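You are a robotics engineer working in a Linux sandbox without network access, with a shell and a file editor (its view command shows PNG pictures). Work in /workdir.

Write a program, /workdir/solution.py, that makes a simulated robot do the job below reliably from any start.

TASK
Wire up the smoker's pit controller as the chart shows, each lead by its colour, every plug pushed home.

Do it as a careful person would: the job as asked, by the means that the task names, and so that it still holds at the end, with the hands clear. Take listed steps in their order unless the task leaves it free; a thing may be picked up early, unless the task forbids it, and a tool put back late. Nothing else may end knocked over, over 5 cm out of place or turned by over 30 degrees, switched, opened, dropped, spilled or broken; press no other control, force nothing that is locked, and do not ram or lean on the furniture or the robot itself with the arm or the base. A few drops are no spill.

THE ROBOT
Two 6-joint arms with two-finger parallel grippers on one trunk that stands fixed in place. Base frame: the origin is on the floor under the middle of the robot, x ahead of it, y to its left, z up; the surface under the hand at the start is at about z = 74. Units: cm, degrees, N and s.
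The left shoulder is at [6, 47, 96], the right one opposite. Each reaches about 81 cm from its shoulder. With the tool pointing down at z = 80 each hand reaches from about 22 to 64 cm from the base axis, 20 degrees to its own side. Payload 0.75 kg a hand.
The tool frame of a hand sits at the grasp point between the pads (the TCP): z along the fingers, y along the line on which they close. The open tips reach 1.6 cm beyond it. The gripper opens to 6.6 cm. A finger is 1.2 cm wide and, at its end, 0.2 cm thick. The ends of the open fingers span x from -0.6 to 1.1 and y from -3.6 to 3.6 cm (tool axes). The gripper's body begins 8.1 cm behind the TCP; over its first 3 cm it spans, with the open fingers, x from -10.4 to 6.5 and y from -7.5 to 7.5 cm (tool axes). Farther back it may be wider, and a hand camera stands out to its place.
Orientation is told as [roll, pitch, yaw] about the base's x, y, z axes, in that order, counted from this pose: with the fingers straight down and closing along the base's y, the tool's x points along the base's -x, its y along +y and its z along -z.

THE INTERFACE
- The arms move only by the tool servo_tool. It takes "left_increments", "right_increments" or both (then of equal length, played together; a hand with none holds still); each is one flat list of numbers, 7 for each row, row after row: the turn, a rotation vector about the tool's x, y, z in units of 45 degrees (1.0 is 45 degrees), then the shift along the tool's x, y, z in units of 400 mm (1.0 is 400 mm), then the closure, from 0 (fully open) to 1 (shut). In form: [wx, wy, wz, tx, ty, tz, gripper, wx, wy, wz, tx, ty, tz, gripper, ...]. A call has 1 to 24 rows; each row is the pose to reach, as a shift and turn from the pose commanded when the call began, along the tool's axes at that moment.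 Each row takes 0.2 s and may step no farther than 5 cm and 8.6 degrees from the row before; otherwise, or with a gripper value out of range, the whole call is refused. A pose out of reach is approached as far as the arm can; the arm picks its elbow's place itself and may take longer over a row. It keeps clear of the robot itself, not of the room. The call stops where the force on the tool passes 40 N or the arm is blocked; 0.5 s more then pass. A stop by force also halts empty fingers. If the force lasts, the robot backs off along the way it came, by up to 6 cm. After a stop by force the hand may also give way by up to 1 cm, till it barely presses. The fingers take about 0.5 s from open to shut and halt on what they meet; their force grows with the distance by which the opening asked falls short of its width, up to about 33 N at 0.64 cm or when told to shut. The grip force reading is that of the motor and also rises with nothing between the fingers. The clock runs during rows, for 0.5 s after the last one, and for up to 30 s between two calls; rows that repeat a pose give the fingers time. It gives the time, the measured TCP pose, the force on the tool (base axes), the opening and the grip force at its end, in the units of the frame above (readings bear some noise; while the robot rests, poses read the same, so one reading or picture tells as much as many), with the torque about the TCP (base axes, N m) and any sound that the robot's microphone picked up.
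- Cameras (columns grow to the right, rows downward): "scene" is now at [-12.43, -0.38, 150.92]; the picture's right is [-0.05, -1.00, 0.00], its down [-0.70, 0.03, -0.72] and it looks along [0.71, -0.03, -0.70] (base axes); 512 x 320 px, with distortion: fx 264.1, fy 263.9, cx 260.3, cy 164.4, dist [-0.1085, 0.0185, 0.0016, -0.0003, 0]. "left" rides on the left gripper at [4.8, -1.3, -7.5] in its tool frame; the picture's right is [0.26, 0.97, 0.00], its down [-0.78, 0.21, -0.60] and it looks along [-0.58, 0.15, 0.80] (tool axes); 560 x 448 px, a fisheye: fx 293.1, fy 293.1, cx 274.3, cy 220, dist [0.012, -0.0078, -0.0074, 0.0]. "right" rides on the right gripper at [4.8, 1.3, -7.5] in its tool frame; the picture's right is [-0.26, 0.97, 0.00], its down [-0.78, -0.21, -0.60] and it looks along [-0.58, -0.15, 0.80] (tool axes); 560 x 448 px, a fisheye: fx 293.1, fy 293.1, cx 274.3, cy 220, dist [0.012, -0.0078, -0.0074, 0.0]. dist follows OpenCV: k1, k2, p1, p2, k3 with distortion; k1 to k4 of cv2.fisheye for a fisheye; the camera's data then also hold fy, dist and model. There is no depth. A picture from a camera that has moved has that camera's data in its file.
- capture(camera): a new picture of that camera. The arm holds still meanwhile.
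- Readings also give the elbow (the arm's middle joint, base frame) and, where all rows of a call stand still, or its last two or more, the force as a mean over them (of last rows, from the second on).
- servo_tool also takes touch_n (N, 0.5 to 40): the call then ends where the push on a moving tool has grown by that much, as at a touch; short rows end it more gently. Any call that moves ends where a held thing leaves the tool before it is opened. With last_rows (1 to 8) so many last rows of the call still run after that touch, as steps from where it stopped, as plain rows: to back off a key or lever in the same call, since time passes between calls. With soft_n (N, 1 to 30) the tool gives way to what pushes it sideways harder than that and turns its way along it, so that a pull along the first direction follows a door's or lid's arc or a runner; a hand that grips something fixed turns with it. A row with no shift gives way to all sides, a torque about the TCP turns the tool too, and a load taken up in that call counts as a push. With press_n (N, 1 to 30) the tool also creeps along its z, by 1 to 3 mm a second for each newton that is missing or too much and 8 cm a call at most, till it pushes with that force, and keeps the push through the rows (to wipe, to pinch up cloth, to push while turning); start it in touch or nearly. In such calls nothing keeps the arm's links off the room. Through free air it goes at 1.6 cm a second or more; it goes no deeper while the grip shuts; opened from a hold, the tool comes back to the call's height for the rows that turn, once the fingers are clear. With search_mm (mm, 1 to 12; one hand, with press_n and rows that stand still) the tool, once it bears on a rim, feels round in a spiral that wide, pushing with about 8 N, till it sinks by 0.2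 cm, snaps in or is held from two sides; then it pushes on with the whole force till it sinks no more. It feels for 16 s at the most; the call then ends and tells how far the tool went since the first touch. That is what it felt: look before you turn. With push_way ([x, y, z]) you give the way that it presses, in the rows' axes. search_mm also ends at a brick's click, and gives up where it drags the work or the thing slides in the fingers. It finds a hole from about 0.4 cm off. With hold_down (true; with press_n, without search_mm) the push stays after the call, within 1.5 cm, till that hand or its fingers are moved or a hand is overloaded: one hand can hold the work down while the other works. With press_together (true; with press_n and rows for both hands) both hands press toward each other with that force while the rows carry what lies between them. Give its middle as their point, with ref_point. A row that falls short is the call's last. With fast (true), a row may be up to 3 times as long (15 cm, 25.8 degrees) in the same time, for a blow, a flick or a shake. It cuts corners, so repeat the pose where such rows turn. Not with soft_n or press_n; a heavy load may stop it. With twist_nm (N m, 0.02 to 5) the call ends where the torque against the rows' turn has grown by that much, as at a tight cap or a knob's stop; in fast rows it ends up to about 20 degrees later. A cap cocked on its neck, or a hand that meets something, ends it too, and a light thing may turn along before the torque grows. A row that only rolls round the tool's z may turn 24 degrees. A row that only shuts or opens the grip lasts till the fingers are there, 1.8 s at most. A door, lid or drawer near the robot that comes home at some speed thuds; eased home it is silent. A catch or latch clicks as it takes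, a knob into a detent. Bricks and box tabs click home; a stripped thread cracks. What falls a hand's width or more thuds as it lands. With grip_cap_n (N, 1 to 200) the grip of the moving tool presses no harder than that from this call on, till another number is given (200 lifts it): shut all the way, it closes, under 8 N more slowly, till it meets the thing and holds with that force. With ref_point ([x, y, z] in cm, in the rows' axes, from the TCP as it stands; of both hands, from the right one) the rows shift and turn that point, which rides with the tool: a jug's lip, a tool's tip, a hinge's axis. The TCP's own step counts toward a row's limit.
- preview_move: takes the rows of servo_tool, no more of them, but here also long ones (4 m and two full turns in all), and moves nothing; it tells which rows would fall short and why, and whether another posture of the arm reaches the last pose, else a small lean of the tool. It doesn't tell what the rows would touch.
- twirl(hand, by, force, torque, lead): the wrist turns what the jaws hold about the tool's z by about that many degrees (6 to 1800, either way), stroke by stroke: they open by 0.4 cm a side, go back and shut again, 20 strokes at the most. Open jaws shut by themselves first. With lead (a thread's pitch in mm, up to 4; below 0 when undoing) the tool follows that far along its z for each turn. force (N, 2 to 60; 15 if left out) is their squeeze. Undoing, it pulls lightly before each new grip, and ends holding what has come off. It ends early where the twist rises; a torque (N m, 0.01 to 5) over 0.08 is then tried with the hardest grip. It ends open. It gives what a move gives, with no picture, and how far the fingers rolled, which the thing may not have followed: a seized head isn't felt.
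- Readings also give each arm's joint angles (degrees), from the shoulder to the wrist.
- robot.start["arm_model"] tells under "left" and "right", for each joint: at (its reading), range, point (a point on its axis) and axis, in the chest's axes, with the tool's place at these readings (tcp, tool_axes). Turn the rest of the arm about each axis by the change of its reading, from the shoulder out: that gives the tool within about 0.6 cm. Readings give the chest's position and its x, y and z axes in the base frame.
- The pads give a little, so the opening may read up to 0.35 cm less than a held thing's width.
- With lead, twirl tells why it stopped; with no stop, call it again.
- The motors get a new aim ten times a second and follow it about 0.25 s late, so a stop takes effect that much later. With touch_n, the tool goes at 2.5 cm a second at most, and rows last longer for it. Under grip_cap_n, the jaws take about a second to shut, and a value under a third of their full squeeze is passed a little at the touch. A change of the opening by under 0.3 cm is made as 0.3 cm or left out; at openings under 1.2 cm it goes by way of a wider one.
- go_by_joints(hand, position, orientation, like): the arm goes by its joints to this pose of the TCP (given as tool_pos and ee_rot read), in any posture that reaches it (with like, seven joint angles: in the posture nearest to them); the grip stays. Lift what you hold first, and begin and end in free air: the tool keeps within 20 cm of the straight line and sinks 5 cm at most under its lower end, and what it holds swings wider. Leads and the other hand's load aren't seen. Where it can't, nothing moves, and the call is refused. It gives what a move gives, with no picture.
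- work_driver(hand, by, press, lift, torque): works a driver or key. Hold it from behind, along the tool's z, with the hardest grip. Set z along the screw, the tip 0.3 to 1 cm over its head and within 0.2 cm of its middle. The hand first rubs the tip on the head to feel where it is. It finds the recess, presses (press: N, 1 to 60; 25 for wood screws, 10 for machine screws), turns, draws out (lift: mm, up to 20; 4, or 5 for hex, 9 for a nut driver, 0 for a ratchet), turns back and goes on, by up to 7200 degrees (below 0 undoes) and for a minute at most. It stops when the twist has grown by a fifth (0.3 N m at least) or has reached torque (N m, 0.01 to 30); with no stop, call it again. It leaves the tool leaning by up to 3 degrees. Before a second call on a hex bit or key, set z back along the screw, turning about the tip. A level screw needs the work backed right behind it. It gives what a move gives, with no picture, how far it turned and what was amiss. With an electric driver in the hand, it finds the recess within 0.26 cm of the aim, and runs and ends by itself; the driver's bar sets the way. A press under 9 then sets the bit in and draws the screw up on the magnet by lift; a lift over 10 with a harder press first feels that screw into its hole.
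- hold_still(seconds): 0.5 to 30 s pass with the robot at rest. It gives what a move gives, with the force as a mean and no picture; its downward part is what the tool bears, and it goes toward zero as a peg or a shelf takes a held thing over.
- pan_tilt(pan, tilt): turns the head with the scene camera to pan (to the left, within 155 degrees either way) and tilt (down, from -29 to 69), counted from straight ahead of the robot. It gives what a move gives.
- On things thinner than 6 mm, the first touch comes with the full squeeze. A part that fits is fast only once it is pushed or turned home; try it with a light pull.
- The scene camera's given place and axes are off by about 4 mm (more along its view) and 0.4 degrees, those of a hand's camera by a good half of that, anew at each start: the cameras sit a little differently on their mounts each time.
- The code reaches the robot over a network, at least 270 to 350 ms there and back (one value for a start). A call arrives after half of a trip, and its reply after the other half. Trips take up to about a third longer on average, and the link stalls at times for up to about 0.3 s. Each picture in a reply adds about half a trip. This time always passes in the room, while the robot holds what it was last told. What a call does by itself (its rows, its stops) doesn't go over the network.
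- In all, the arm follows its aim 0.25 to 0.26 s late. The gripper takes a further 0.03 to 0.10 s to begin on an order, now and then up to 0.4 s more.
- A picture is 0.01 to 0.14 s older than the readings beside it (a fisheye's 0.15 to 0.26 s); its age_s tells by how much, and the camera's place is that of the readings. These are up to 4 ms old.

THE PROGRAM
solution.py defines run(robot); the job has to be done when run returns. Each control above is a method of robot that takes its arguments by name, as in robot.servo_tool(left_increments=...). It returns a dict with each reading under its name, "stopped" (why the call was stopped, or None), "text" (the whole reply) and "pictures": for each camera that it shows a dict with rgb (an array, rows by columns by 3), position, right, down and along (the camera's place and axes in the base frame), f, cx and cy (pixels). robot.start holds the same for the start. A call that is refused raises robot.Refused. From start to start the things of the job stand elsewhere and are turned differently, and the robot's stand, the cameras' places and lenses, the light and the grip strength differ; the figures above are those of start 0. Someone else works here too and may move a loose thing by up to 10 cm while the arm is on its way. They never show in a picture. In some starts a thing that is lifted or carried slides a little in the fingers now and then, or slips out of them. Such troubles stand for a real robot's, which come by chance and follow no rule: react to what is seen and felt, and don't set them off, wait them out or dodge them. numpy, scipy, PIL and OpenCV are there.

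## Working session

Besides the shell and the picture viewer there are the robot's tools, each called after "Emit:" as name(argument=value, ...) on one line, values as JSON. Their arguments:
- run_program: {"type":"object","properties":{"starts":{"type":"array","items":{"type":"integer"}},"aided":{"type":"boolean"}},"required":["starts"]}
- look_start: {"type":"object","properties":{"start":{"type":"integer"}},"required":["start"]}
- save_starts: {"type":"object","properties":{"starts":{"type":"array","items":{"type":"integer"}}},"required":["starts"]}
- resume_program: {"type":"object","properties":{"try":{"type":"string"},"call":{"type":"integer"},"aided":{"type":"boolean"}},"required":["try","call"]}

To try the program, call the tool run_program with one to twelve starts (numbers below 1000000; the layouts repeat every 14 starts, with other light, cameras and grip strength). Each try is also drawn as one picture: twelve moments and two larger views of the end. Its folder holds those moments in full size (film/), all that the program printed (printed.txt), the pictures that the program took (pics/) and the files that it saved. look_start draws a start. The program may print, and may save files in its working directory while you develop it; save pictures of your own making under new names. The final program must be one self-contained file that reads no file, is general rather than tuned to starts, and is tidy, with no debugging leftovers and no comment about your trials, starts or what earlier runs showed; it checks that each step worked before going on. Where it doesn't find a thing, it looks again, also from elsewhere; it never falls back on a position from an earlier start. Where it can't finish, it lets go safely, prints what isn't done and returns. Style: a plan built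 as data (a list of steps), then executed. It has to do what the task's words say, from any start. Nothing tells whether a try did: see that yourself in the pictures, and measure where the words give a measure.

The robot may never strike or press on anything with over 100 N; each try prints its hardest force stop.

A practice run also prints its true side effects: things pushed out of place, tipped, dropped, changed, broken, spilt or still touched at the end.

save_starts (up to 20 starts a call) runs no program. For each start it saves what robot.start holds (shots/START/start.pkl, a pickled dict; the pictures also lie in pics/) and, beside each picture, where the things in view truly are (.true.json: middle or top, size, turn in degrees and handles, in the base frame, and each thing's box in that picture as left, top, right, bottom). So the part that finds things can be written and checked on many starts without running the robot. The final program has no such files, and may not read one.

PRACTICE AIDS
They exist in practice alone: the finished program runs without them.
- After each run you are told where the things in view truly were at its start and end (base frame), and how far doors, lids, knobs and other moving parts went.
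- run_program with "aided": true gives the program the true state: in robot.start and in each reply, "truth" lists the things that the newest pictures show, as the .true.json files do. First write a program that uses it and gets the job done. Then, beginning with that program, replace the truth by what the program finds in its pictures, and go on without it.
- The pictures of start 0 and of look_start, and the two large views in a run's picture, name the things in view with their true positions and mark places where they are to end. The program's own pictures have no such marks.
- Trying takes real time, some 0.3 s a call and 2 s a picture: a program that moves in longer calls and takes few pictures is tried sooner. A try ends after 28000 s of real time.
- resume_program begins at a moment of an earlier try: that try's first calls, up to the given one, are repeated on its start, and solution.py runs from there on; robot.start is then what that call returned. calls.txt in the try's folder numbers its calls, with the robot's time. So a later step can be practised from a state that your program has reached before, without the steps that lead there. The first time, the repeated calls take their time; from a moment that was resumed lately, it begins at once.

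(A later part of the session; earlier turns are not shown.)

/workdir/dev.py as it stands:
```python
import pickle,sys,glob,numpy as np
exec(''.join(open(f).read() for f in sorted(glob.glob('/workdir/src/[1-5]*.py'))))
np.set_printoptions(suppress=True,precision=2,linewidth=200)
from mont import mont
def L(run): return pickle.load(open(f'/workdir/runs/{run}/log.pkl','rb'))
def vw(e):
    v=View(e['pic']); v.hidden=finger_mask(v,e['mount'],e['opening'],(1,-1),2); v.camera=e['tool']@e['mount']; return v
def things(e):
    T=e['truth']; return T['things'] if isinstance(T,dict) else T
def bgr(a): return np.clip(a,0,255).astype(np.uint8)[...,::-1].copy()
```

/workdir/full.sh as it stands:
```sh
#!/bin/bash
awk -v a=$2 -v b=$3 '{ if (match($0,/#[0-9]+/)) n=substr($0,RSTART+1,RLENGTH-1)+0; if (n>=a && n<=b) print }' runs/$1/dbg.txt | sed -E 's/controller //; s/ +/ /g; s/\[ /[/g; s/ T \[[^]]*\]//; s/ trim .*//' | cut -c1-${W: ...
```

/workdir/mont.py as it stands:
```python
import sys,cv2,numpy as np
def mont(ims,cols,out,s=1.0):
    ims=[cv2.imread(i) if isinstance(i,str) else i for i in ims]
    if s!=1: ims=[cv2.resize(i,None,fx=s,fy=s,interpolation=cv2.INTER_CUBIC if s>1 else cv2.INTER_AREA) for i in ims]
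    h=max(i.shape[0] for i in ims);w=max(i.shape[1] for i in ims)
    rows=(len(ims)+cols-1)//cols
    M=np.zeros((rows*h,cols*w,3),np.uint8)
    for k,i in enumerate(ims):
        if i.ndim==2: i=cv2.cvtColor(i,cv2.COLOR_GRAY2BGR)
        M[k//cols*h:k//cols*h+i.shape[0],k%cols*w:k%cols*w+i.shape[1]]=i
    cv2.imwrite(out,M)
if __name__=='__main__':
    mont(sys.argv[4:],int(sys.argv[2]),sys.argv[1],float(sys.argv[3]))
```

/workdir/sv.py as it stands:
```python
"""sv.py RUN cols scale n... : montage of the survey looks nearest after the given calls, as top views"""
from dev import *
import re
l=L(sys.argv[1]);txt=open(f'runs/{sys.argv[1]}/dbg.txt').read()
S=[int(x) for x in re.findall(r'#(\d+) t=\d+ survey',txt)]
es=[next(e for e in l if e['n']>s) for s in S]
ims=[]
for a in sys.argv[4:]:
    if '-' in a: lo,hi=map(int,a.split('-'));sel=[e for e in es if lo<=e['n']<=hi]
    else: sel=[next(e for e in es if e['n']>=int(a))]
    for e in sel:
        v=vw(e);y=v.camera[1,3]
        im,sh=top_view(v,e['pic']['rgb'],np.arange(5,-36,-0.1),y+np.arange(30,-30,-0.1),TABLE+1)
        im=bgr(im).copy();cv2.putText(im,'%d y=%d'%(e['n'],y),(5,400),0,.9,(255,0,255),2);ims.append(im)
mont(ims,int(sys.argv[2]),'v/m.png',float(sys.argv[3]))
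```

Emit:
run_program(starts=[42,56,70,51,65,46,47,44,48,45,54,52], aided=true)

```text
start 42: the program ran to its end; ended at 1690 s after 802 calls; force stops 1, the hardest at 40 N; side effects: none; picture: runs/015_start42/film.png
truly, at the start (base frame, cm): yellow lead middle [34.3, 34.9, 74.3]; yellow plug middle [42.6, 45.0, 74.6], turned -62.0 degrees; yellow plug middle [47.4, 36.2, 74.6], turned -62.0 degrees; red lead middle [32.7, 5.7, 74.6]; red plug middle [42.2, 14.4, 74.6], turned -71.0 degrees; red plug middle [45.8, 5.0, 74.6], turned -72.0 degrees; blue lead middle [33.0, 5.4, 74.5]; blue plug middle [45.3, 9.3, 74.6], turned -91.0 degrees; blue plug middle [44.7, -0.7, 74.7], turned -95.0 degrees; green lead middle [30.6, -5.8, 74.3]; green plug middle [43.4, -8.3, 74.6], turned -123.0 degrees; green plug middle [38.0, -16.7, 74.6], turned -123.0 degrees; black lead middle [35.9, -23.4, 74.3]; black plug middle [49.1, -20.7, 74.6], turned -107.0 degrees; black plug middle [46.3, -30.3, 74.6], turned -107.0 degrees
truly, at the end (base frame, cm): yellow lead middle [41.3, 17.5, 75.9]; yellow plug middle [52.8, 26.7, 78.5], turned -90.0 degrees; yellow plug middle [52.9, 9.2, 78.5], turned -90.0 degrees; red lead middle [41.8, 23.0, 75.8]; red plug middle [52.6, 35.4, 78.4], turned -88.0 degrees; red plug middle [52.6, 13.4, 78.5], turned -89.0 degrees; blue lead middle [42.6, -14.5, 76.1]; blue plug middle [52.8, -3.4, 78.5], turned 90.0 degrees; blue plug middle [52.7, -26.9, 78.5], turned -92.0 degrees; black lead middle [42.1, -10.2, 76.6]; black plug middle [52.6, 0.8, 78.5], turned -90.0 degrees
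the green plug sticks in hub MEAT
the green plug has slid in the fingers
no loose green plug is to be seen
no loose green plug is to be seen
no loose green plug is to be seen
no loose green plug is to be seen
no loose green plug is to be seen
no loose green plug is to be seen
no loose green plug is to be seen
no loose green plug is to be seen
no loose green plug is to be seen
no loose green plug is to be seen
Not done: no green plug is home in hub MEAT
Not done: no green plug is home in controller MEAT

start 56: the program ran to its end; ended at 1253 s after 595 calls; force stops 0; side effects: none; picture: runs/015_start56/film.png
truly, at the start (base frame, cm): yellow lead middle [34.3, 34.9, 74.3]; yellow plug middle [42.6, 45.0, 74.6], turned -62.0 degrees; yellow plug middle [47.4, 36.2, 74.6], turned -62.0 degrees; red lead middle [32.7, 5.7, 74.6]; red plug middle [42.2, 14.4, 74.6], turned -71.0 degrees; red plug middle [45.8, 5.0, 74.6], turned -72.0 degrees; blue lead middle [33.0, 5.4, 74.5]; blue plug middle [45.3, 9.3, 74.6], turned -91.0 degrees; blue plug middle [44.7, -0.7, 74.7], turned -95.0 degrees; green lead middle [30.6, -5.8, 74.3]; green plug middle [43.4, -8.3, 74.6], turned -123.0 degrees; green plug middle [38.0, -16.7, 74.6], turned -123.0 degrees; black lead middle [35.9, -23.4, 74.3]; black plug middle [49.1, -20.7, 74.6], turned -107.0 degrees; black plug middle [46.3, -30.3, 74.6], turned -107.0 degrees
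truly, at the end (base frame, cm): yellow lead middle [41.2, 17.7, 76.2]; yellow plug middle [52.8, 26.7, 78.5], turned -90.0 degrees; yellow plug middle [52.8, 9.2, 78.5], turned -90.0 degrees; red lead middle [41.7, 23.3, 75.7]; red plug middle [52.6, 35.5, 78.4], turned -90.0 degrees; red plug middle [52.6, 13.4, 78.4], turned -90.0 degrees; blue lead middle [41.8, -14.5, 76.3]; blue plug middle [52.8, -3.4, 78.5], turned -90.0 degrees; blue plug middle [52.8, -27.0, 78.5], turned -90.0 degrees; green lead middle [41.2, 13.7, 75.9]; green plug middle [52.8, 22.3, 78.5], turned -90.0 degrees; green plug middle [52.7, 5.0, 78.5], turned -91.0 degrees; black lead middle [41.1, -7.1, 75.8]; black plug middle [52.6, 0.8, 78.4], turned -89.0 degrees; black plug middle [52.6, -14.0, 78.5], turned -91.0 degrees
the blue plug is out of reach
no loose black plug is to be seen
no loose black plug is to be seen

start 70: the program ran to its end; ended at 1606 s after 756 calls; force stops 2, the hardest at 40 N; side effects: none; picture: runs/015_start70/film.png
truly, at the start (base frame, cm): yellow lead middle [34.3, 34.9, 74.3]; yellow plug middle [42.6, 45.0, 74.6], turned -62.0 degrees; yellow plug middle [47.4, 36.2, 74.6], turned -62.0 degrees; red lead middle [32.7, 5.7, 74.6]; red plug middle [42.2, 14.4, 74.6], turned -71.0 degrees; red plug middle [45.8, 5.0, 74.6], turned -72.0 degrees; blue lead middle [33.0, 5.4, 74.5]; blue plug middle [45.3, 9.3, 74.6], turned -91.0 degrees; blue plug middle [44.7, -0.7, 74.7], turned -95.0 degrees; green lead middle [30.6, -5.8, 74.3]; green plug middle [43.4, -8.3, 74.6], turned -123.0 degrees; green plug middle [38.0, -16.7, 74.6], turned -123.0 degrees; black lead middle [35.9, -23.4, 74.3]; black plug middle [49.1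, -20.7, 74.6], turned -107.0 degrees; black plug middle [46.3, -30.3, 74.6], turned -107.0 degrees
truly, at the end (base frame, cm): yellow lead middle [41.2, 17.7, 76.1]; yellow plug middle [52.9, 26.7, 78.5], turned -90.0 degrees; yellow plug middle [52.8, 9.2, 78.5], turned -90.0 degrees; red lead middle [41.8, 23.2, 75.8]; red plug middle [52.6, 35.5, 78.4], turned -89.0 degrees; red plug middle [52.6, 13.4, 78.5], turned -90.0 degrees; blue lead middle [42.2, -12.9, 76.4]; blue plug middle [52.7, -3.4, 78.5], turned -89.0 degrees; blue plug middle [52.5, -26.9, 78.5], turned -94.0 degrees; green lead middle [49.9, 15.8, 79.0]; green plug middle [52.8, 22.3, 78.5], turned -76.0 degrees; green plug middle [52.8, 5.0, 78.5], turned 90.0 degrees; black lead middle [41.2, -8.0, 75.9]; black plug middle [52.6, 0.8, 78.5], turned -89.0 degrees
the left arm was stopped: stopped in row 2 (left hand): the force on the tool passed its limit at 40 N (the readings are from after the stop); the commanded pose is now the measured one
the black plug has slid in the fingers
the blue plug sticks in controller DAMPER

start 51: the program ran to its end; ended at 1228 s after 594 calls; force stops 1, the hardest at 40 N; side effects: none; picture: runs/015_start51/film.png
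truly, at the start (base frame, cm): yellow lead middle [32.3, 37.3, 74.3]; yellow plug middle [45.3, 39.0, 74.6], turned -105.0 degrees; yellow plug middle [42.7, 29.4, 74.6], turned -105.0 degrees; red lead middle [31.4, 6.0, 74.5]; red plug middle [43.0, 11.6, 74.6], turned -94.0 degrees; red plug middle [43.4, 1.4, 74.6], turned -84.0 degrees; blue lead middle [31.0, 5.4, 74.3]; blue plug middle [44.0, 5.6, 74.6], turned -106.0 degrees; blue plug middle [40.4, -4.1, 74.7], turned -116.0 degrees; green lead middle [28.7, -20.9, 74.4]; green plug middle [38.8, -11.7, 74.6], turned -69.0 degrees; green plug middle [41.4, -21.7, 74.7], turned -68.0 degrees; black lead middle [36.2, -30.4, 74.3]; black plug middle [48.5, -26.5, 74.6], turned -96.0 degrees; black plug middle [47.6, -36.5, 74.6], turned -96.0 degrees
truly, at the end (base frame, cm): yellow lead middle [41.2, 12.7, 76.0]; yellow plug middle [52.8, 21.7, 78.5], turned -90.0 degrees; yellow plug middle [52.8, 4.2, 78.5], turned -90.0 degrees; red lead middle [41.8, 19.3, 75.7]; red plug middle [52.6, 30.5, 78.5], turned -89.0 degrees; red plug middle [52.6, 8.4, 78.5], turned -90.0 degrees; blue lead middle [42.8, -18.6, 75.6]; blue plug middle [52.8, -8.4, 78.5], turned -90.0 degrees; blue plug middle [52.7, -31.9, 78.4], turned -92.0 degrees; green lead middle [45.3, 8.1, 77.0]; green plug middle [52.8, 17.3, 78.5], turned -90.0 degrees; green plug middle [52.8, 0.0, 78.5], turned -90.0 degrees; black lead middle [41.6, -12.4, 76.3]; black plug middle [52.6, -4.2, 78.5], turned -90.0 degrees; black plug middle [52.6, -19.0, 78.6], turned -90.0 degrees
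the fingers missed the black plug; trying again

start 65: the program ran to its end; ended at 1342 s after 661 calls; force stops 1, the hardest at 40 N; side effects: none; picture: runs/015_start65/film.png
truly, at the start (base frame, cm): yellow lead middle [32.3, 37.3, 74.3]; yellow plug middle [45.3, 39.0, 74.6], turned -105.0 degrees; yellow plug middle [42.7, 29.4, 74.6], turned -105.0 degrees; red lead middle [31.4, 6.0, 74.5]; red plug middle [43.0, 11.6, 74.6], turned -94.0 degrees; red plug middle [43.4, 1.4, 74.6], turned -84.0 degrees; blue lead middle [31.0, 5.4, 74.3]; blue plug middle [44.0, 5.6, 74.6], turned -106.0 degrees; blue plug middle [40.4, -4.1, 74.7], turned -116.0 degrees; green lead middle [28.7, -20.9, 74.4]; green plug middle [38.8, -11.7, 74.6], turned -69.0 degrees; green plug middle [41.4, -21.7, 74.7], turned -68.0 degrees; black lead middle [36.2, -30.4, 74.3]; black plug middle [48.5, -26.5, 74.6], turned -96.0 degrees; black plug middle [47.6, -36.5, 74.6], turned -96.0 degrees
truly, at the end (base frame, cm): yellow lead middle [41.2, 12.5, 76.1]; yellow plug middle [52.8, 21.7, 78.5], turned -90.0 degrees; yellow plug middle [52.8, 4.2, 78.5], turned -90.0 degrees; red lead middle [41.7, 19.1, 75.8]; red plug middle [52.6, 30.5, 78.5], turned -90.0 degrees; red plug middle [52.6, 8.4, 78.5], turned -90.0 degrees; blue lead middle [42.4, -20.1, 75.9]; blue plug middle [52.8, -8.4, 78.5], turned -90.0 degrees; blue plug middle [52.8, -32.0, 78.5], turned -90.0 degrees; green lead middle [41.3, 8.4, 75.9]; green plug middle [52.8, 17.3, 78.5], turned -90.0 degrees; green plug middle [52.8, 0.0, 78.5], turned -90.0 degrees; black lead middle [41.1, -11.5, 76.1]; black plug middle [52.6, -4.2, 78.5], turned -89.0 degrees
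the fingers have no firm hold on the black plug; trying again
the right arm was stopped: stopped in row 5 (right hand): the force on the tool passed its limit at 40 N (the readings are from after the stop); the commanded pose is now the measured one; trying again

start 46: the program ran to its end; ended at 1194 s after 567 calls; force stops 2, the hardest at 40 N; side effects: none; picture: runs/015_start46/film.png
truly, at the start (base frame, cm): yellow lead middle [30.8, 36.9, 74.3]; yellow plug middle [43.9, 37.6, 74.6], turned -110.0 degrees; yellow plug middle [40.5, 28.1, 74.6], turned -110.0 degrees; red lead middle [32.9, 14.3, 74.4]; red plug middle [42.6, 22.7, 74.6], turned -71.0 degrees; red plug middle [45.8, 13.2, 74.6], turned -74.0 degrees; blue lead middle [32.3, 2.7, 74.3]; blue plug middle [45.0, 5.4, 74.7], turned -100.0 degrees; blue plug middle [43.2, -4.4, 74.6], turned -101.0 degrees; green lead middle [37.2, -13.2, 74.3]; green plug middle [49.4, -18.0, 74.6], turned -89.0 degrees; black lead middle [27.3, -31.5, 74.2]; black plug middle [39.8, -28.4, 74.6], turned -99.0 degrees; black plug middle [38.2, -38.3, 74.6], turned -99.0 degrees
truly, at the end (base frame, cm): yellow lead middle [41.2, 12.4, 76.2]; yellow plug middle [52.8, 21.7, 78.5], turned -90.0 degrees; yellow plug middle [52.8, 4.2, 78.5], turned -90.0 degrees; red lead middle [41.7, 18.7, 75.8]; red plug middle [52.6, 30.5, 78.5], turned -90.0 degrees; red plug middle [52.6, 8.4, 78.5], turned -90.0 degrees; blue lead middle [42.4, -18.5, 75.8]; blue plug middle [52.8, -8.4, 78.5], turned -92.0 degrees; blue plug middle [52.8, -32.0, 78.5], turned -90.0 degrees; green lead middle [41.3, 8.7, 75.9]; green plug middle [52.7, 17.3, 78.5], turned -90.0 degrees; green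 plug middle [52.8, 0.0, 78.5], turned -90.0 degrees; black lead middle [41.1, -11.2, 76.0]; black plug middle [52.6, -4.2, 78.5], turned -89.0 degrees

start 47: the program ran to its end; ended at 1398 s after 667 calls; force stops 3, the hardest at 42 N; side effects: none; picture: runs/015_start47/film.png
truly, at the start (base frame, cm): yellow lead middle [32.7, 35.9, 74.3]; yellow plug middle [44.0, 42.6, 74.6], turned -81.0 degrees; yellow plug middle [45.5, 32.7, 74.6], turned -81.0 degrees; red lead middle [33.1, 18.5, 74.4]; red plug middle [43.2, 27.1, 74.6], turned -70.0 degrees; red plug middle [45.5, 17.6, 74.6], turned -71.0 degrees; blue lead middle [36.0, 5.7, 74.5]; blue plug middle [46.9, 11.7, 74.6], turned -86.0 degrees; blue plug middle [49.1, 2.1, 74.6], turned -84.0 degrees; green lead middle [30.7, -9.5, 74.4]; green plug middle [42.7, -4.1, 74.6], turned -87.0 degrees; green plug middle [43.0, -14.0, 74.6], turned -90.0 degrees; black lead middle [28.4, -21.0, 74.3]; black plug middle [41.3, -22.4, 74.6], turned -120.0 degrees; black plug middle [36.3, -31.1, 74.6], turned -120.0 degrees
truly, at the end (base frame, cm): yellow lead middle [41.1, 17.4, 76.6]; yellow plug middle [52.9, 26.7, 78.5], turned -90.0 degrees; yellow plug middle [52.8, 9.2, 78.5], turned -90.0 degrees; red lead middle [42.4, 23.2, 76.5]; red plug middle [52.4, 35.5, 78.5], turned 91.0 degrees; red plug middle [52.4, 13.5, 78.5], turned -92.0 degrees; blue lead middle [42.8, -12.0, 76.4]; blue plug middle [52.6, -3.3, 78.5], turned -92.0 degrees; blue plug middle [52.8, -27.0, 78.5], turned -90.0 degrees; green lead middle [41.9, 11.9, 76.0]; green plug middle [52.8, 22.3, 78.5], turned -90.0 degrees; green plug middle [52.8, 5.0, 78.5], turned 90.0 degrees; black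 lead middle [41.8, -8.8, 76.3]; black plug middle [52.5, 0.8, 78.5], turned -89.0 degrees; black plug middle [52.6, -14.0, 78.5], turned -166.0 degrees
the fingers have no firm hold on the blue plug; trying again
the left arm was stopped: stopped in row 5 (left hand): the force on the tool passed its limit at 40 N (the readings are from after the stop); the commanded pose is now the measured one
the blue plug sticks in damper MOTOR

start 44: the program ran to its end; ended at 1209 s after 594 calls; force stops 2, the hardest at 40 N; side effects: none; picture: runs/015_start44/film.png
truly, at the start (base frame, cm): yellow lead middle [29.9, 23.2, 74.4]; yellow plug middle [37.6, 33.8, 74.6], turned -59.0 degrees; yellow plug middle [42.8, 25.3, 74.6], turned -59.0 degrees; red lead middle [29.5, 15.4, 74.3]; red plug middle [41.7, 19.9, 74.7], turned -94.0 degrees; red plug middle [41.0, 9.8, 74.6], turned -92.0 degrees; blue lead middle [27.4, -5.2, 74.3]; blue plug middle [37.6, 3.0, 74.6], turned -74.0 degrees; blue plug middle [40.4, -6.6, 74.6], turned -74.0 degrees; green lead middle [28.0, -22.4, 74.3]; green plug middle [39.3, -15.7, 74.6], turned -82.0 degrees; green plug middle [40.7, -25.6, 74.6], turned -82.0 degrees; black lead middle [29.7, -42.1, 74.3]; black plug middle [39.6, -33.8, 74.6], turned -73.0 degrees; black plug middle [42.6, -43.4, 74.6], turned -73.0 degrees; wiring chart middle [73.3, -9.1, 91.8], turned -87.0 degrees
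truly, at the end (base frame, cm): yellow lead middle [36.2, 7.5, 76.1]; yellow plug middle [47.8, 16.7, 78.5], turned -90.0 degrees; yellow plug middle [47.8, -0.8, 78.5], turned -90.0 degrees; red lead middle [36.8, 14.6, 75.9]; red plug middle [47.5, 25.6, 78.6], turned -92.0 degrees; red plug middle [47.6, 3.4, 78.5], turned -90.0 degrees; blue lead middle [37.0, -25.5, 75.8]; blue plug middle [47.8, -13.4, 78.4], turned -90.0 degrees; blue plug middle [47.8, -37.0, 78.5], turned -90.0 degrees; green lead middle [36.2, 3.9, 76.0]; green plug middle [47.8, 12.3, 78.5], turned -90.0 degrees; green plug middle [47.8, -5.0, 78.5], turned -90.0 degrees; black lead middle [36.0, -16.7, 76.2]; black plug middle [47.6, -9.2, 78.5], turned -90.0 degrees; black plug middle [47.6, -24.0, 78.6], turned -91.0 degrees
the right arm was stopped: stopped in row 3 (right hand): the force on the tool passed its limit at 40 N (the readings are from after the stop); the commanded pose is now the measured one

start 48: the program ran to its end; ended at 1445 s after 704 calls; force stops 2, the hardest at 40 N; side effects: none; picture: runs/015_start48/film.png
truly, at the start (base frame, cm): yellow lead middle [28.8, 36.1, 74.3]; yellow plug middle [42.5, 36.3, 74.6], turned -101.0 degrees; yellow plug middle [38.1, 28.7, 74.6], turned -104.0 degrees; red lead middle [32.5, 19.6, 74.3]; red plug middle [45.6, 18.7, 74.6], turned -110.0 degrees; red plug middle [40.8, 10.1, 74.6], turned -117.0 degrees; blue lead middle [34.0, -7.2, 74.3]; blue plug middle [44.2, 1.0, 74.6], turned -74.0 degrees; blue plug middle [47.0, -8.7, 74.6], turned -74.0 degrees; green lead middle [27.1, -17.6, 74.3]; green plug middle [34.0, -6.4, 74.7], turned -54.0 degrees; green plug middle [39.8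, -14.5, 74.6], turned -54.0 degrees; black lead middle [36.8, -42.7, 74.3]; black plug middle [47.6, -35.6, 74.6], turned -80.0 degrees; black plug middle [49.4, -45.5, 74.6], turned -80.0 degrees
truly, at the end (base frame, cm): yellow lead middle [41.2, 8.0, 76.1]; yellow plug middle [52.8, 16.7, 78.5], turned -90.0 degrees; yellow plug middle [52.7, -0.8, 78.5], turned -90.0 degrees; red lead middle [41.7, 14.3, 75.9]; red plug middle [52.6, 25.5, 78.5], turned -89.0 degrees; red plug middle [52.6, 3.4, 78.5], turned -90.0 degrees; blue lead middle [42.0, -25.7, 76.2]; blue plug middle [52.8, -13.4, 78.5], turned -90.0 degrees; blue plug middle [52.8, -37.0, 78.5], turned -90.0 degrees; green lead middle [43.8, -0.2, 77.0]; green plug middle [52.6, -5.0, 78.5], turned 90.0 degrees; green plug middle [52.8, 12.3, 78.5], turned -90.0 degrees; black lead middle [42.6, -19.9, 77.1]; black plug middle [52.6, -24.0, 78.5], turned 90.0 degrees; black plug middle [52.6, -9.2, 78.5], turned -90.0 degrees
the right arm was stopped: stopped in row 15 (right hand): the arm was blocked (hand on something outside); the commanded pose is now the measured one
the blue plug has slid in the fingers
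the right arm was stopped: stopped in row 8 (right hand): the force on the tool passed its limit at 40 N (the readings are from after the stop); the commanded pose is now the measured one

start 45: the program ran to its end; ended at 1781 s after 844 calls; force stops 3, the hardest at 40 N; side effects: none; picture: runs/015_start45/film.png
truly, at the start (base frame, cm): yellow lead middle [28.6, 25.5, 74.3]; yellow plug middle [37.1, 35.5, 74.6], turned -63.0 degrees; yellow plug middle [41.6, 26.6, 74.6], turned -63.0 degrees; red lead middle [33.1, 6.9, 74.3]; red plug middle [45.0, 11.8, 74.6], turned -91.0 degrees; red plug middle [45.0, 1.8, 74.6], turned -91.0 degrees; blue lead middle [32.8, 0.7, 74.4]; blue plug middle [45.1, 5.4, 74.6], turned -94.0 degrees; blue plug middle [44.6, -4.6, 74.6], turned -88.0 degrees; green lead middle [30.1, -13.5, 74.3]; green plug middle [37.2, -2.4, 74.7], turned -57.0 degrees; green plug middle [42.9, -10.6, 74.6], turned -55.0 degrees; black lead middle [31.5, -36.7, 74.3]; black plug middle [41.2, -28.2, 74.6], turned -72.0 degrees; black plug middle [44.3, -37.7, 74.6], turned -72.0 degrees
truly, at the end (base frame, cm): yellow lead middle [42.9, 16.8, 77.4]; yellow plug middle [52.7, 4.2, 78.5], turned 90.0 degrees; yellow plug middle [52.8, 21.7, 78.5], turned -89.0 degrees; red lead middle [41.6, 18.4, 76.8]; red plug middle [52.6, 30.5, 78.4], turned -89.0 degrees; red plug middle [52.6, 8.4, 78.4], turned -90.0 degrees; blue lead middle [41.7, -21.0, 76.1]; blue plug middle [52.7, -8.5, 78.5], turned -87.0 degrees; blue plug middle [52.6, -31.9, 78.5], turned -93.0 degrees; green lead middle [41.2, 8.8, 75.9]; green plug middle [52.8, 17.3, 78.5], turned -90.0 degrees; green plug middle [52.8, 0.0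, 78.5], turned -90.0 degrees; black lead middle [41.0, -11.8, 76.0]; black plug middle [52.5, -4.2, 78.5], turned -89.0 degrees; black plug middle [52.6, -19.0, 78.5], turned -90.0 degrees
the yellow plug has slid in the fingers
no loose red plug is to be seen
the red plug has slid in the fingers

start 54: the program ran to its end; ended at 1314 s after 659 calls; force stops 4, the hardest at 40 N; side effects: none; picture: runs/015_start54/film.png
truly, at the start (base frame, cm): yellow lead middle [35.3, 34.7, 74.3]; yellow plug middle [48.1, 37.3, 74.6], turned -101.0 degrees; yellow plug middle [46.2, 27.4, 74.6], turned -101.0 degrees; red lead middle [33.3, 16.9, 74.3]; red plug middle [46.0, 19.2, 74.6], turned -103.0 degrees; red plug middle [43.8, 9.4, 74.6], turned -103.0 degrees; blue lead middle [34.9, -5.0, 74.3]; blue plug middle [47.9, -4.5, 74.6], turned -110.0 degrees; blue plug middle [44.5, -13.9, 74.6], turned -110.0 degrees; green lead middle [31.2, -13.4, 74.4]; green plug middle [43.3, -8.3, 74.6], turned -90.0 degrees; green plug middle [43.4, -18.3, 74.6], turned -90.0 degrees; black lead middle [31.3, -38.8, 74.3]; black plug middle [39.8, -29.1, 74.6], turned -64.0 degrees; black plug middle [44.2, -38.0, 74.6], turned -64.0 degrees
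truly, at the end (base frame, cm): yellow lead middle [42.8, 17.1, 76.5]; yellow plug middle [52.8, 21.7, 78.5], turned -90.0 degrees; yellow plug middle [52.8, 4.2, 78.5], turned -90.0 degrees; red lead middle [43.5, 18.3, 77.1]; red plug middle [52.6, 30.5, 78.5], turned -91.0 degrees; red plug middle [52.5, 8.4, 78.5], turned -90.0 degrees; blue lead middle [42.0, -19.9, 75.9]; blue plug middle [52.8, -8.4, 78.5], turned -89.0 degrees; blue plug middle [52.8, -32.0, 78.5], turned -90.0 degrees; green lead middle [43.2, 13.3, 76.9]; green plug middle [52.8, 17.3, 78.5], turned -90.0 degrees; green plug middle [52.8, 0.0, 78.5], turned -90.0 degrees; black lead middle [41.1, -11.3, 76.1]; black plug middle [52.6, -4.2, 78.5], turned -90.0 degrees; black plug middle [52.6, -19.0, 78.5], turned -90.0 degrees
the fingers missed the green plug; trying again

start 52: the program ran to its end; ended at 1270 s after 610 calls; force stops 2, the hardest at 40 N; side effects: none; picture: runs/015_start52/film.png
truly, at the start (base frame, cm): yellow lead middle [25.3, 12.9, 74.2]; yellow plug middle [33.9, 22.8, 74.6], turned -63.0 degrees; yellow plug middle [38.4, 13.9, 74.6], turned -63.0 degrees; red lead middle [36.0, 9.6, 74.3]; red plug middle [46.9, 15.0, 74.6], turned -79.0 degrees; red plug middle [48.7, 5.1, 74.6], turned -79.0 degrees; blue lead middle [36.4, -4.2, 74.3]; blue plug middle [48.2, 1.5, 74.6], turned -87.0 degrees; blue plug middle [48.8, -8.5, 74.6], turned -87.0 degrees; green lead middle [35.3, -19.6, 74.3]; green plug middle [47.3, -13.4, 74.6], turned -90.0 degrees; green plug middle [47.4, -23.4, 74.6], turned -90.0 degrees; black lead middle [28.9, -31.9, 74.3]; black plug middle [39.0, -23.8, 74.6], turned -74.0 degrees; black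 plug middle [41.7, -33.4, 74.6], turned -74.0 degrees
truly, at the end (base frame, cm): yellow lead middle [44.7, 10.4, 76.9]; yellow plug middle [52.8, 16.7, 78.6], turned -90.0 degrees; yellow plug middle [52.8, -0.8, 78.5], turned -90.0 degrees; red lead middle [41.7, 15.3, 75.9]; red plug middle [52.5, 25.5, 78.4], turned -90.0 degrees; red plug middle [52.6, 3.4, 78.5], turned -90.0 degrees; blue lead middle [42.5, -24.5, 76.2]; blue plug middle [52.8, -13.4, 78.5], turned -90.0 degrees; blue plug middle [52.8, -37.0, 78.5], turned -90.0 degrees; green lead middle [41.3, 2.8, 75.9]; green plug middle [52.8, 12.3, 78.5], turned -90.0 degrees; green plug middle [52.8, -5.0, 78.5], turned -90.0 degrees; black lead middle [40.6, -17.3, 76.5]; black plug middle [52.5, -9.3, 78.5], turned -88.0 degrees; black plug middle [52.4, -24.0, 78.6], turned -91.0 degrees
the right arm was stopped: stopped in row 17 (right hand): the arm was blocked (hand on something outside); the commanded pose is now the measured one
the right arm was stopped: stopped in row 3 (right hand): the force on the tool passed its limit at 40 N (the readings are from after the stop); the commanded pose is now the measured one
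the blue plug has slid in the fingers
```

```bash
cd /workdir; cp -r src v/src_015; python3 sm.py 015; grep -h -E "TEST|contact \('red', 'blue', 0.75" runs/015*/dbg.txt | head -0; for d in runs/015*; do echo $d $(grep -E "TEST|contact \('red', 'blue', 0.75" $d/dbg.txt | tr '\n' ' '); done
```

```text
42 PART#37:lhplhpwwi+i+ bluC#122:lhpi+ redC#166:lhpi+ greD#206:lhpwi=!dlhpdhpi~!d(thud)l! greC#348:l! yelC#364:lhpi+ LAY_OUT#402:T(POP)i+ yelD#438:lhpi+ blaC#478:lhpi+ blaD#515:lhpi+ || greD#577:l! greC#596:l! greD#633:l! greC#652:l! greD#689:l! greC#708:l! greD#745:l! greC#764:l!
44 bluD#37:lhpi+lhpd redD#111:lhpi+ redC#150:lhpi+ greD#191:lhpdhpi+ greC#250:lhpi+ yelC#293:lhpi+ LAY_OUT#344:T(POP)i+ yelD#380:lhpdhpi+ blaC#440:lhpi+ blaD#477:lhpi+ || bluC#533:lhpi+
45 bluD#37:lhpi+lhp bluC#113:lhpi+ redD#161:lhpi+ redC#205:lhpi+ greD#247:lhpdhpwi+ greC#314:lhpdhpi+ yelC#378:lhp(POP)i~!dlhpi+ LAY_OUT#447:T(POP)i-+ yelD#503:lhpi+ blaC#546:lhpi+ blaD#594:lhpi+ || redD#658:l! LAY_OUT#677:T(POP)i~!!d redD#733:lhpi+ redC#776:lhpi+
46 bluD#40:lhpi+ bluC#81:lhpi+ redD#138:lhpwi+ redC#180:lhpi+ greD#222:lhpdhpwi+ greC#284:lhpdhpi+ yelC#354:lhpi+ yelD#395:lhpi+ blaC#436:lhpi+ LAY_OUT#473:T(POP)i+ blaD#508:lhpi+ ||
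47 bluD#40:lhpi+ bluC#79:lhplhpdhpi+ redD#161:lhpwi+ redC#203:lhpi+ greD#245:lhpw!dlhpwi+ greC#314:lhpi+ yelC#360:lhpi+ LAY_OUT#401:T(POP)i+ yelD#437:lhpi+ blaC#479:lhpi+ blaD#516:lhpi+ || bluD#576:T(POP)=dlhpi+
48 bluD#37:lhpi+lhpd redC#107:lhpi+ redD#146:lhpi+ greD#186:lhpdhpi+ LAY_OUT#247:T(POP)i+ greC#283:lhpdhpi+ yelC#357:lhpdhhpdhpi+ yelD#442:lhpi+ blaC#484:lhpi+ blaD#534:lhpi+ || bluC#589:lhpi~!dlhpd!!lhpi+
51 PART#37:lhplhpwwi+i+ bluC#123:lhpi+ redC#167:lhpi+ greD#207:lhpdhpwi+ LAY_OUT#270:T(POP)wi+ greC#309:lhpi+ yelC#357:lhpi+ yelD#396:lhpi+ blaC#439:lhpi+ blaD#478:lhp!lhpdhpi+ ||
52 bluD#37:lhpi+lhpd redD#102:lhpi+ redC#138:lhpi+ greD#177:lhpdhpi+ greC#238:lhpi+ yelC#282:lhpi!=!T+ LAY_OUT#340:T(POP)i+ yelD#376:lhpi+ blaC#421:lhpi+ blaD#459:lhpi+ || bluC#515:lhpi~!dlhpi+
54 bluD#39:lhpi+ bluC#77:lhpi+ redD#117:lhpi+ LAY_OUT#157:T(POP)i+ redC#192:lhpi+ greD#232:lhp!lhpdhpwi+ greC#322:lhpdhpi+ yelC#387:lhp(POP)i+ yelD#429:lhpi+ blaC#470:lhpi-+ blaD#526:lhpi+ || redD#590:lhpi+
56 PART#37:lhplhpwwi+i+ bluC#123:lh! redC#140:lhpi+ greD#183:lhpi+ LAY_OUT#223:T(POP)i+ greC#258:lhpi+ yelC#299:lhpi+ yelD#337:lhpi+ blaC#379:lhpi+ blaD#416:l! || blaD#447:l! LAY_OUT#461:T(POP)i+ blaD#495:lhpi+ bluC#534:lhpi+
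65 PART#37:lhplhpwwi+i+ bluC#122:lhpi+ redC#166:lhpi+ greD#206:lhpdhpwi+ greC#272:lhpdhpi+ yelC#336:lhpi+ yelD#373:lhpi+ blaC#414:lhpi+ blaD#455:lhplhpd(POP)!lhpdhpi+ || bluD#592:lhpi+
70 PART#37:lhplhpwwi+i+ bluC#122:lhpdhpi+ redC#192:lhpi+ greD#232:lhpw!dlhpdhpdhpdhpi+ greC#365:lhpdhpi+ yelC#427:lhpi+ yelD#465:lhpi+ blaC#506:lhpi+ LAY_OUT#543:T(POP)i+ blaD#578:lhpi~!dlhpi+ || bluC#666:T(POP)=dlhpi+
runs/015_start42 contact ('red', 'blue', 0.75) 9.6875 TEST lay_out
runs/015_start44 contact ('red', 'blue', 0.75) 0.0 TEST narrow side TEST lay_out
runs/015_start45 contact ('red', 'blue', 0.75) 0.875 TEST narrow side TEST lay_out
runs/015_start46 contact ('red', 'blue', 0.75) 3.0 TEST lay_out
runs/015_start47 contact ('red', 'blue', 0.75) 2.8125 TEST lay_out
runs/015_start48 contact ('red', 'blue', 0.75) 0.0 TEST narrow side TEST lay_out
runs/015_start51 contact ('red', 'blue', 0.75) 8.1875 TEST lay_out
runs/015_start52 contact ('red', 'blue', 0.75) 0.0 TEST narrow side TEST lay_out
runs/015_start54 contact ('red', 'blue', 0.75) 0.0 TEST lay_out
runs/015_start56 contact ('red', 'blue', 0.75) 8.25 TEST lay_out
runs/015_start65 contact ('red', 'blue', 0.75) 7.5625
runs/015_start70 contact ('red', 'blue', 0.75) 9.4375 TEST lay_out
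```

View /workdir/runs/015_start42/film.png

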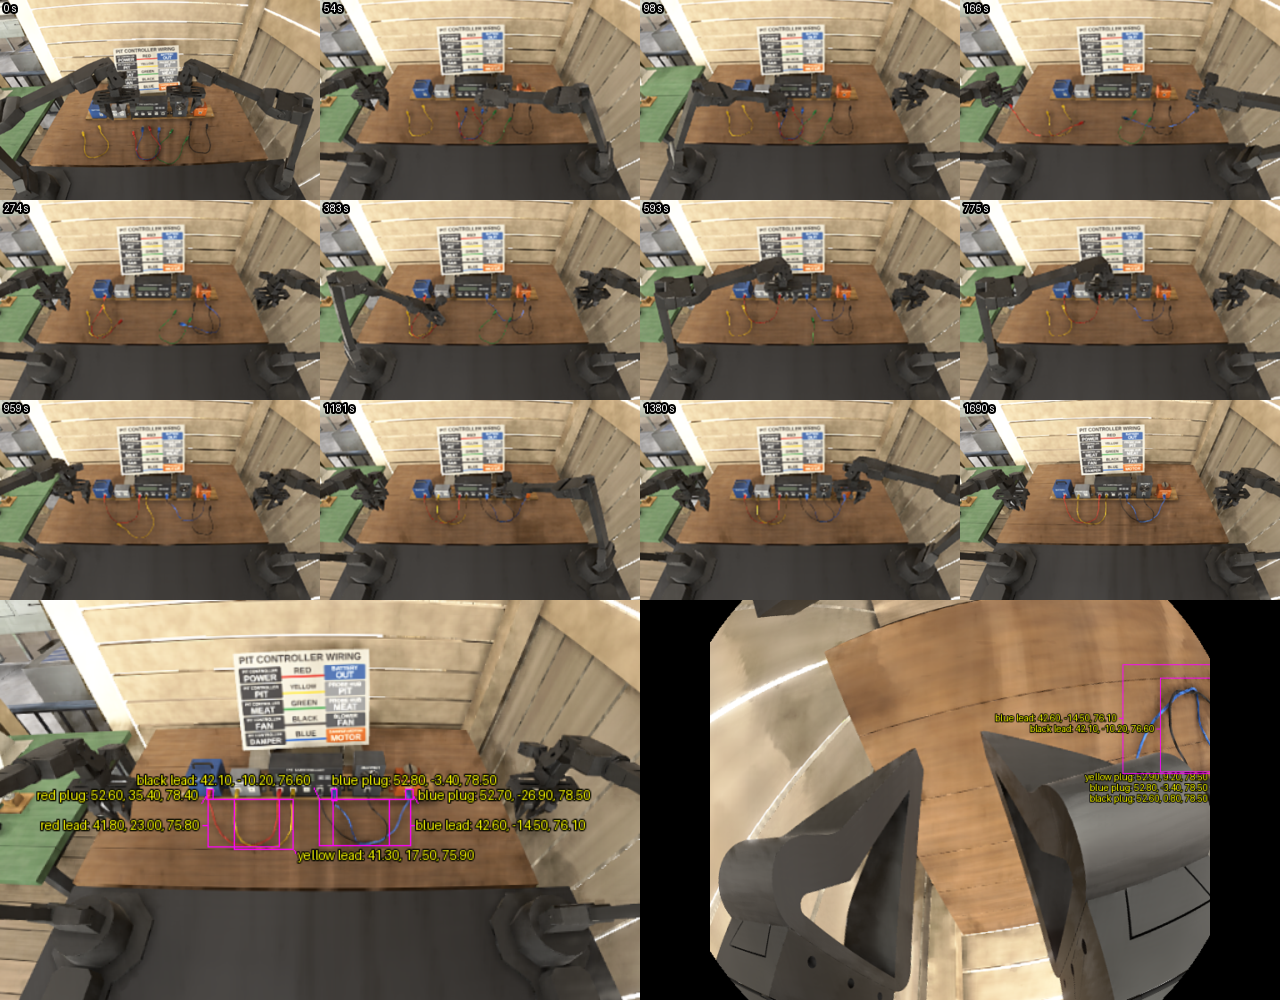

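```bash
cd /workdir && ./full.sh 015_start42 206 335 | grep -v -E "creep|look|survey" | cut -c1-190
```

```text
#206 t=440 plug_in(green, hub MEAT)
#206 t=440 gap_at(green, hub MEAT)
#206 t=440 locate(green, hub MEAT, [])
 -> locate [-11.25 -12.85 -3.85] [0. 0. -24.]
 -> choose [left [-11.93 -12.54 -2.33] [180. 38. 156.] hold0.0 None]
#208 t=442 examine(left, green, [-11.25 -12.85 -3.85] [0. 0. -24.], [-11.93 -12.54 -2.33] [180. 38. 156.])
 measured green 94/116 [-10.78 -13.22 -3.85] [0. 0. -29.9] true [43.4, -8.3, 74.6] -30 tilt 0 mine [43.5, -8.3, 74.7]
 -> examine [-10.78 -13.22 -3.85] [0. 0. -29.9]
 -> choose [left [-11.42 -12.85 -2.33] [180. 38. 150.1] hold0.0 None]
#213 t=455 pick(left, green, [-10.78 -13.22 -3.85] [0. 0. -29.9], [-11.42 -12.85 -2.33] [180. 38. 150.1], hold0.0)
 fit green [0.08 0.03 -0.01 0.5 -0.43 0.66] 60/68 [-10.7 -13.24 -3.86] [0.5 -0.4 -29.2] true [43.4, -8.3, 74.6] -30 tilt 0 mine [43.6, -8.4, 74.7]
 #218 fingers 2.4 -> 2.41 F [-0.9 2.5 1.4] q [63. 59. 58. -39. 36. 58.]
 #223 fingers 0.0 -> 1.22 F [-0.1 2.2 3.8] q [62. 60. 57. -39. 35. 58.]
 contact ('green', 'blue', 1.25) 6.5
#224 t=477 tow(left:green:hub MEAT)
#231 t=503 insert(left:green:hub MEAT)
 fit green [0.15 0.01 0.1 -0.07 1.15 -0.66] 43/47 [-5.22 17.39 -0.02] [0.1 1. -1. ] true [48.9, 22.3, 78.5] -1 tilt 0 mine [48.9, 22.3, 78.5]
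 fit green [0.11 0. 0.12 -0.07 1.7 -0.56] 38/46 [-5.26 17.38 0. ] [0.1 1.6 -0.9] true [48.9, 22.3, 78.5] -1 tilt 0 mine [48.9, 22.3, 78.5]
 fit green [0.18 0.01 -0. -0.18 36.13 -0.61] 43/47 [-5.22 17.39 -0.02] [0.2 1. -0.9] true [48.9, 22.3, 78.5] -1 tilt 0 mine [48.9, 22.3, 78.5]
 fit green [-0.3 0.06 0.19 0.01 22.76 -0.5 ] 27/84 [-5.64 17.45 -0.33] [0.9 -47.4 -1.2] true [48.9, 22.3, 78.5] -1 tilt 0 mine [48.5, 22.4, 78.2]
 fit green [-0.16 0.09 -0.04 0.11 21.76 0.79] 20/56 [-5.53 17.47 -0.07] [1.2 51.6 1.2] true [48.9, 22.3, 78.5] -1 tilt 0 mine [48.6, 22.4, 78.5]
 fit green [0.13 0.01 0.11 -0.17 1.6 -0.72] 41/47 [-4.04 17.45 -0.12] [-0.2 0.6 -0.2] true [50.1, 22.4, 78.4] 0 tilt -1 mine [50.1, 22.3, 78.4]
 fit green [0.09 0. 0.13 -0.14 1.97 -0.63] 40/46 [-4.09 17.44 -0.1 ] [-0.2 0.9 -0.1] true [50.1, 22.4, 78.4] 0 tilt -1 mine [50.1, 22.3, 78.4]
 fit green [0.16 0.01 0.03 -0.26 36.68 -0.59] 39/46 [-4.06 17.44 -0.11] [-0.1 0.6 -0.1] true [50.1, 22.4, 78.4] 0 tilt -1 mine [50.1, 22.3, 78.4]
 fit green [-0.3 0.06 0.15 -0.01 22.56 -0.52] 25/83 [-4.41 17.49 -0.46] [0.6 -48.5 -0.2] true [50.1, 22.4, 78.4] 0 tilt -1 mine [49.7, 22.4, 78.1]
 fit green [-0.16 0.08 -0.04 0.13 21.6 0.71] 21/56 [-4.33 17.52 -0.19] [0.8 50.6 1.6] true [50.1, 22.4, 78.4] 0 tilt -1 mine [49.8, 22.4, 78.3]
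#242 t=520 push_home(left:green:hub MEAT)
 #243 lean 8 F [-9.1 1.7 1.9] tip [0.35 0.01 -0.06] 
 #244 lean 14 F [-10.9 1.7 0.1] tip [0.81 0.01 0.05] 
 #245 lean 19 F [-15.2 -2.7 1.7] tip [1.06 -0. 0.11] 
 #246 lean 24 F [-27.6 2.9 5.3] tip [1.15 -0.03 0.11] 
 #247 lean 29 F [-27.5 1.2 1.8] tip [1.37 -0. 0.11] 
 #248 ['stopped in row 4 (left hand): the force on the tool passed its limit at 40 N (the readings are from after the stop); the commanded pose is now the measured one']
 #248 lean 36 F [-3.7 3.9 1.1] tip [1.4 0.01 0.11] STOP
 #249 lean -2 F [0. 0.5 1.1] tip [1.39 0.01 0.11] 
#249 t=540 withdraw(left:green:hub MEAT)
 !! push_home: the green plug sticks in hub MEAT
 !! insert: the green plug sticks in hub MEAT
#250 t=543 put_away(left:green:hub MEAT)
#250 t=543 lay_down(left:green:hub MEAT, [-16. -11.5 -3.85] [0. 0. 0.], [-0.68 -0. 1.62] [180. 38.1 180. ])
#254 t=557 let_go(left:green:hub MEAT)
 #255 fingers 2.4 -> 2.38 F [-0.9 5.1 0.1] q [71. 64. 49. -43. 61. 89.]
#256 t=562 gap_at(green, hub MEAT)
 fit green [0. 0. 0. 0. 0. 0.] 0/49 [-1.4 17.3 0. ] [0. 0. 0.] true [37.7, -6.7, 74.6] 20 tilt 0 mine [52.8, 22.2, 78.5]
 fit green [0. 0. 0. 0. 0. 0.] 0/54 [-2.2 17.3 0. ] [0. 0. 0.] true [37.7, -6.7, 74.6] 20 tilt 0 mine [52.0, 22.2, 78.5]
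 fit green [0. 0. 0. 0. 0. 0.] 0/41 [-1.4 17.3 0. ] [0. 0. 0.] true [37.7, -6.7, 74.6] 20 tilt 0 mine [52.8, 22.2, 78.4]
 fit green [0. 0. 0. 0. 0. 0.] 0/44 [-2.2 17.3 0. ] [0. 0. 0.] true [37.7, -6.7, 74.6] 20 tilt 0 mine [52.0, 22.2, 78.4]
 fit green [0. 0. 0. 0. 0. 0.] 0/40 [-1.4 17.3 0. ] [0. 0. 0.] true [37.7, -6.7, 74.6] 20 tilt 0 mine [52.8, 22.2, 78.4]
 fit green [0. 0. 0. 0. 0. 0.] 0/44 [-2.2 17.3 0. ] [0. 0. 0.] true [37.7, -6.7, 74.6] 20 tilt 0 mine [52.0, 22.2, 78.4]
#262 t=571 locate(green, hub MEAT, [])
 -> locate [-16.5 -11.71 -3.85] [0. 0. 12.]
 -> choose [right [-16.85 -11.78 -2.28] [180. 26. -168.] hold0.0 [-17.5 -7. -3.85] [0. 0. 20.]]
#278 t=609 examine(right, green, [-16.5 -11.71 -3.85] [0. 0. 12.], [-16.85 -11.78 -2.28] [180. 26. -168.])
 measured green 93/132 [-16.46 -11.78 -3.85] [0. 0. 11.7] true [37.7, -6.7, 74.6] 20 tilt 0 mine [37.4, -6.5, 74.8]
 -> examine [-16.46 -11.78 -3.85] [0. 0. 11.7]
 -> choose [right [-16.81 -11.85 -2.28] [-180. 26. -168.3] hold0.0 [-17.5 -7. -3.85] [0. 0. 20.]]
#283 t=620 pick(right, green, [-16.46 -11.78 -3.85] [0. 0. 11.7], [-16.81 -11.85 -2.28] [-180. 26. -168.3], hold0.0)
 fit green [-0.05 -0.01 -0.03 -0.78 0.49 -0.1 ] 59/67 [-16.51 -11.8 -3.88] [-0.8 0.5 11.6] true [37.7, -6.7, 74.6] 20 tilt 0 mine [37.4, -6.5, 74.8]
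 #288 fingers 2.4 -> 2.41 F [-1.8 -5.1 3.4] q [61. 38. 95. -39. 35. 74.]
 #291 fingers 0.0 -> 1.19 F [-0.3 0.9 3.2] q [61. 40. 95. -40. 34. 76.]
#292 t=637 lay_down(right:green:hub MEAT, [-17.5 -7. -3.85] [0. 0. 20.], [-0.36 0. 1.57] [180. 26. 180.])
#295 t=647 let_go(right:green:hub MEAT)
 #296 fingers 2.4 -> 2.38 F [-4.8 -8.2 4.1] q [63. 44. 87. -36. 34. 66.]
 -> choose [left [-17.96 -7.17 -2.29] [-180. 30. -160.] hold0.0 None]
#297 t=652 examine(left, green, [-17.5 -7. -3.85] [0. 0. 20.], [-17.96 -7.17 -2.29] [-180. 30. -160.])
 measured green 86/126 [-17.51 -6.69 -3.85] [0. 0. 22.4] true [36.5, -1.8, 74.7] -68 tilt 5 mine [36.7, -1.8, 74.6]
 -> examine [-17.51 -6.69 -3.85] [0. 0. 22.4]
 -> choose [left [-17.96 -6.87 -2.29] [-180. 30. -157.6] hold0.0 None]
#302 t=664 pick(left, green, [-17.51 -6.69 -3.85] [0. 0. 22.4], [-17.96 -6.87 -2.29] [-180. 30. -157.6], hold0.0)
 fit green [-0.08 0.03 -0.04 0.71 0.81 -0.51] 70/73 [-17.59 -6.69 -3.89] [0.7 0.8 21.9] true [36.5, -1.8, 74.7] -68 tilt 5 mine [36.6, -1.9, 74.5]
 #307 fingers 2.4 -> 2.41 F [-1.2 -1.2 0. ] q [68. 61. 50. -33. 73. 100.]
 #311 fingers 0.0 -> 1.19 F [-5.5 14.8 3.2] q [68. 62. 50. -32. 72. 100.]
 contact ('green', 'blue', 1.25) 0.0
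#315 t=692 insert(left:green:hub MEAT)
 fit green [-0.58 0.15 -0.16 0.06 0.67 0.08] 25/84 [-5.86 17.41 -0.11] [-0.3 0.9 0. ] true [47.5, 22.2, 78.8] -87 tilt 6 mine [48.3, 22.3, 78.3]
 fit green [-1.32 0.05 0.19 0.2 5.59 -1.21] 64/74 [-6.6 17.31 0.24] [-0.2 5.8 -1.3] true [47.5, 22.2, 78.8] -87 tilt 6 mine [47.5, 22.2, 78.7]
 fit green [-0.96 0.06 0.86 -0.06 40.36 -1.32] 64/75 [-6.56 17.32 0.21] [-0.1 5.6 -1.3] true [47.5, 22.2, 78.8] -87 tilt 6 mine [47.6, 22.2, 78.6]
 fit green [-0.15 0.12 1.24 -0.07 28.12 -0.82] 31/116 [-6.49 17.39 0.33] [0.4 -41.7 -0.8] true [47.5, 22.2, 78.8] -87 tilt 6 mine [47.6, 22.3, 78.8]
 fit green [0.62 0.02 -0.2 0.06 6.55 -0.04] 18/39 [-4.85 17.28 -0.44] [-0.4 36.8 -0.4] true [47.5, 22.2, 78.8] -87 tilt 6 mine [49.3, 22.2, 78.0]
 !! watch_plug: the green plug has slid in the fingers
 !! insert: the green plug has slid in the fingers
#318 t=695 put_away(left:green:hub MEAT)
#318 t=695 lay_down(left:green:hub MEAT, [-17.5 -2.5 -3.85] [0. 0. 40.], [-0.52 -0. 1.33] [-180. 29.8 -180. ])
#322 t=709 let_go(left:green:hub MEAT)
 #323 fingers 2.4 -> 2.38 F [0.3 0.4 2.2] q [66. 60. 54. -31. 77. 115.]
 #324 ['heard: thud, thud']
#324 t=713 gap_at(green, hub MEAT)
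 fit green [0. 0. 0. 0. 0. 0.] 0/49 [-1.4 17.3 0. ] [0. 0. 0.] true [19.3, 3.0, 5.5] 70 tilt -10 mine [52.7, 22.2, 78.4]
 fit green [0. 0. 0. 0. 0. 0.] 0/54 [-2.2 17.3 0. ] [0. 0. 0.] true [19.3, 3.0, 5.5] 70 tilt -10 mine [51.9, 22.2, 78.4]
 fit green [0. 0. 0. 0. 0. 0.] 0/41 [-1.4 17.3 0. ] [0. 0. 0.] true [18.9, 3.2, 5.5] 67 tilt -10 mine [52.7, 22.2, 78.4]
 fit green [0. 0. 0. 0. 0. 0.] 0/43 [-2.2 17.3 0. ] [0. 0. 0.] true [18.9, 3.2, 5.5] 67 tilt -10 mine [51.9, 22.2, 78.4]
 fit green [0. 0. 0. 0. 0. 0.] 0/41 [-1.4 17.3 0. ] [0. 0. 0.] true [18.7, 3.3, 5.5] 66 tilt -10 mine [52.7, 22.2, 78.4]
 fit green [0. 0. 0. 0. 0. 0.] 0/43 [-2.2 17.3 0. ] [0. 0. 0.] true [18.7, 3.3, 5.5] 66 tilt -10 mine [51.9, 22.2, 78.4]
#330 t=722 locate(green, hub MEAT, [])
```

```bash
cd /workdir && python3 sv.py 015_start42 3 0.9 206-277; cat > lp.py <<'EOF'
"""lp.py RUN colour from to : true lead/plug places over time"""
from dev import *
l=L(sys.argv[1]);c=sys.argv[2];last=None
for e in l:
    if int(sys.argv[3])<=e['n']<=int(sys.argv[4]):
        s=' '.join('%s%s'%(t['name'][len(c)+1],np.round(t['centre']).astype(int).tolist()) for t in things(e) if t['name'].startswith(c))
        if s!=last: print(e['n'],s)
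        last=s
EOF
python3 lp.py 015_start42 green 200 335
```

```text
203 l[30, -6, 74] p[43, -8, 75] p[38, -17, 75]
234 l[34, 30, 75] p[49, 22, 78] p[31, 20, 75]
237 l[34, 30, 75] p[50, 22, 78] p[31, 20, 75]
258 l[24, -6, 65] p[38, -7, 75] p[22, -6, 44]
300 l[23, -4, 64] p[36, -2, 75] p[22, -5, 43]
318 l[28, 23, 72] p[48, 22, 79] p[22, 23, 54]
326 l[28, 9, 3] p[19, 3, 6] p[20, 0, 5]
328 l[28, 9, 3] p[19, 3, 6] p[20, 1, 5]
330 l[28, 9, 3] p[19, 3, 6] p[19, 1, 5]
333 l[28, 9, 3] p[18, 3, 6] p[19, 2, 5]
```

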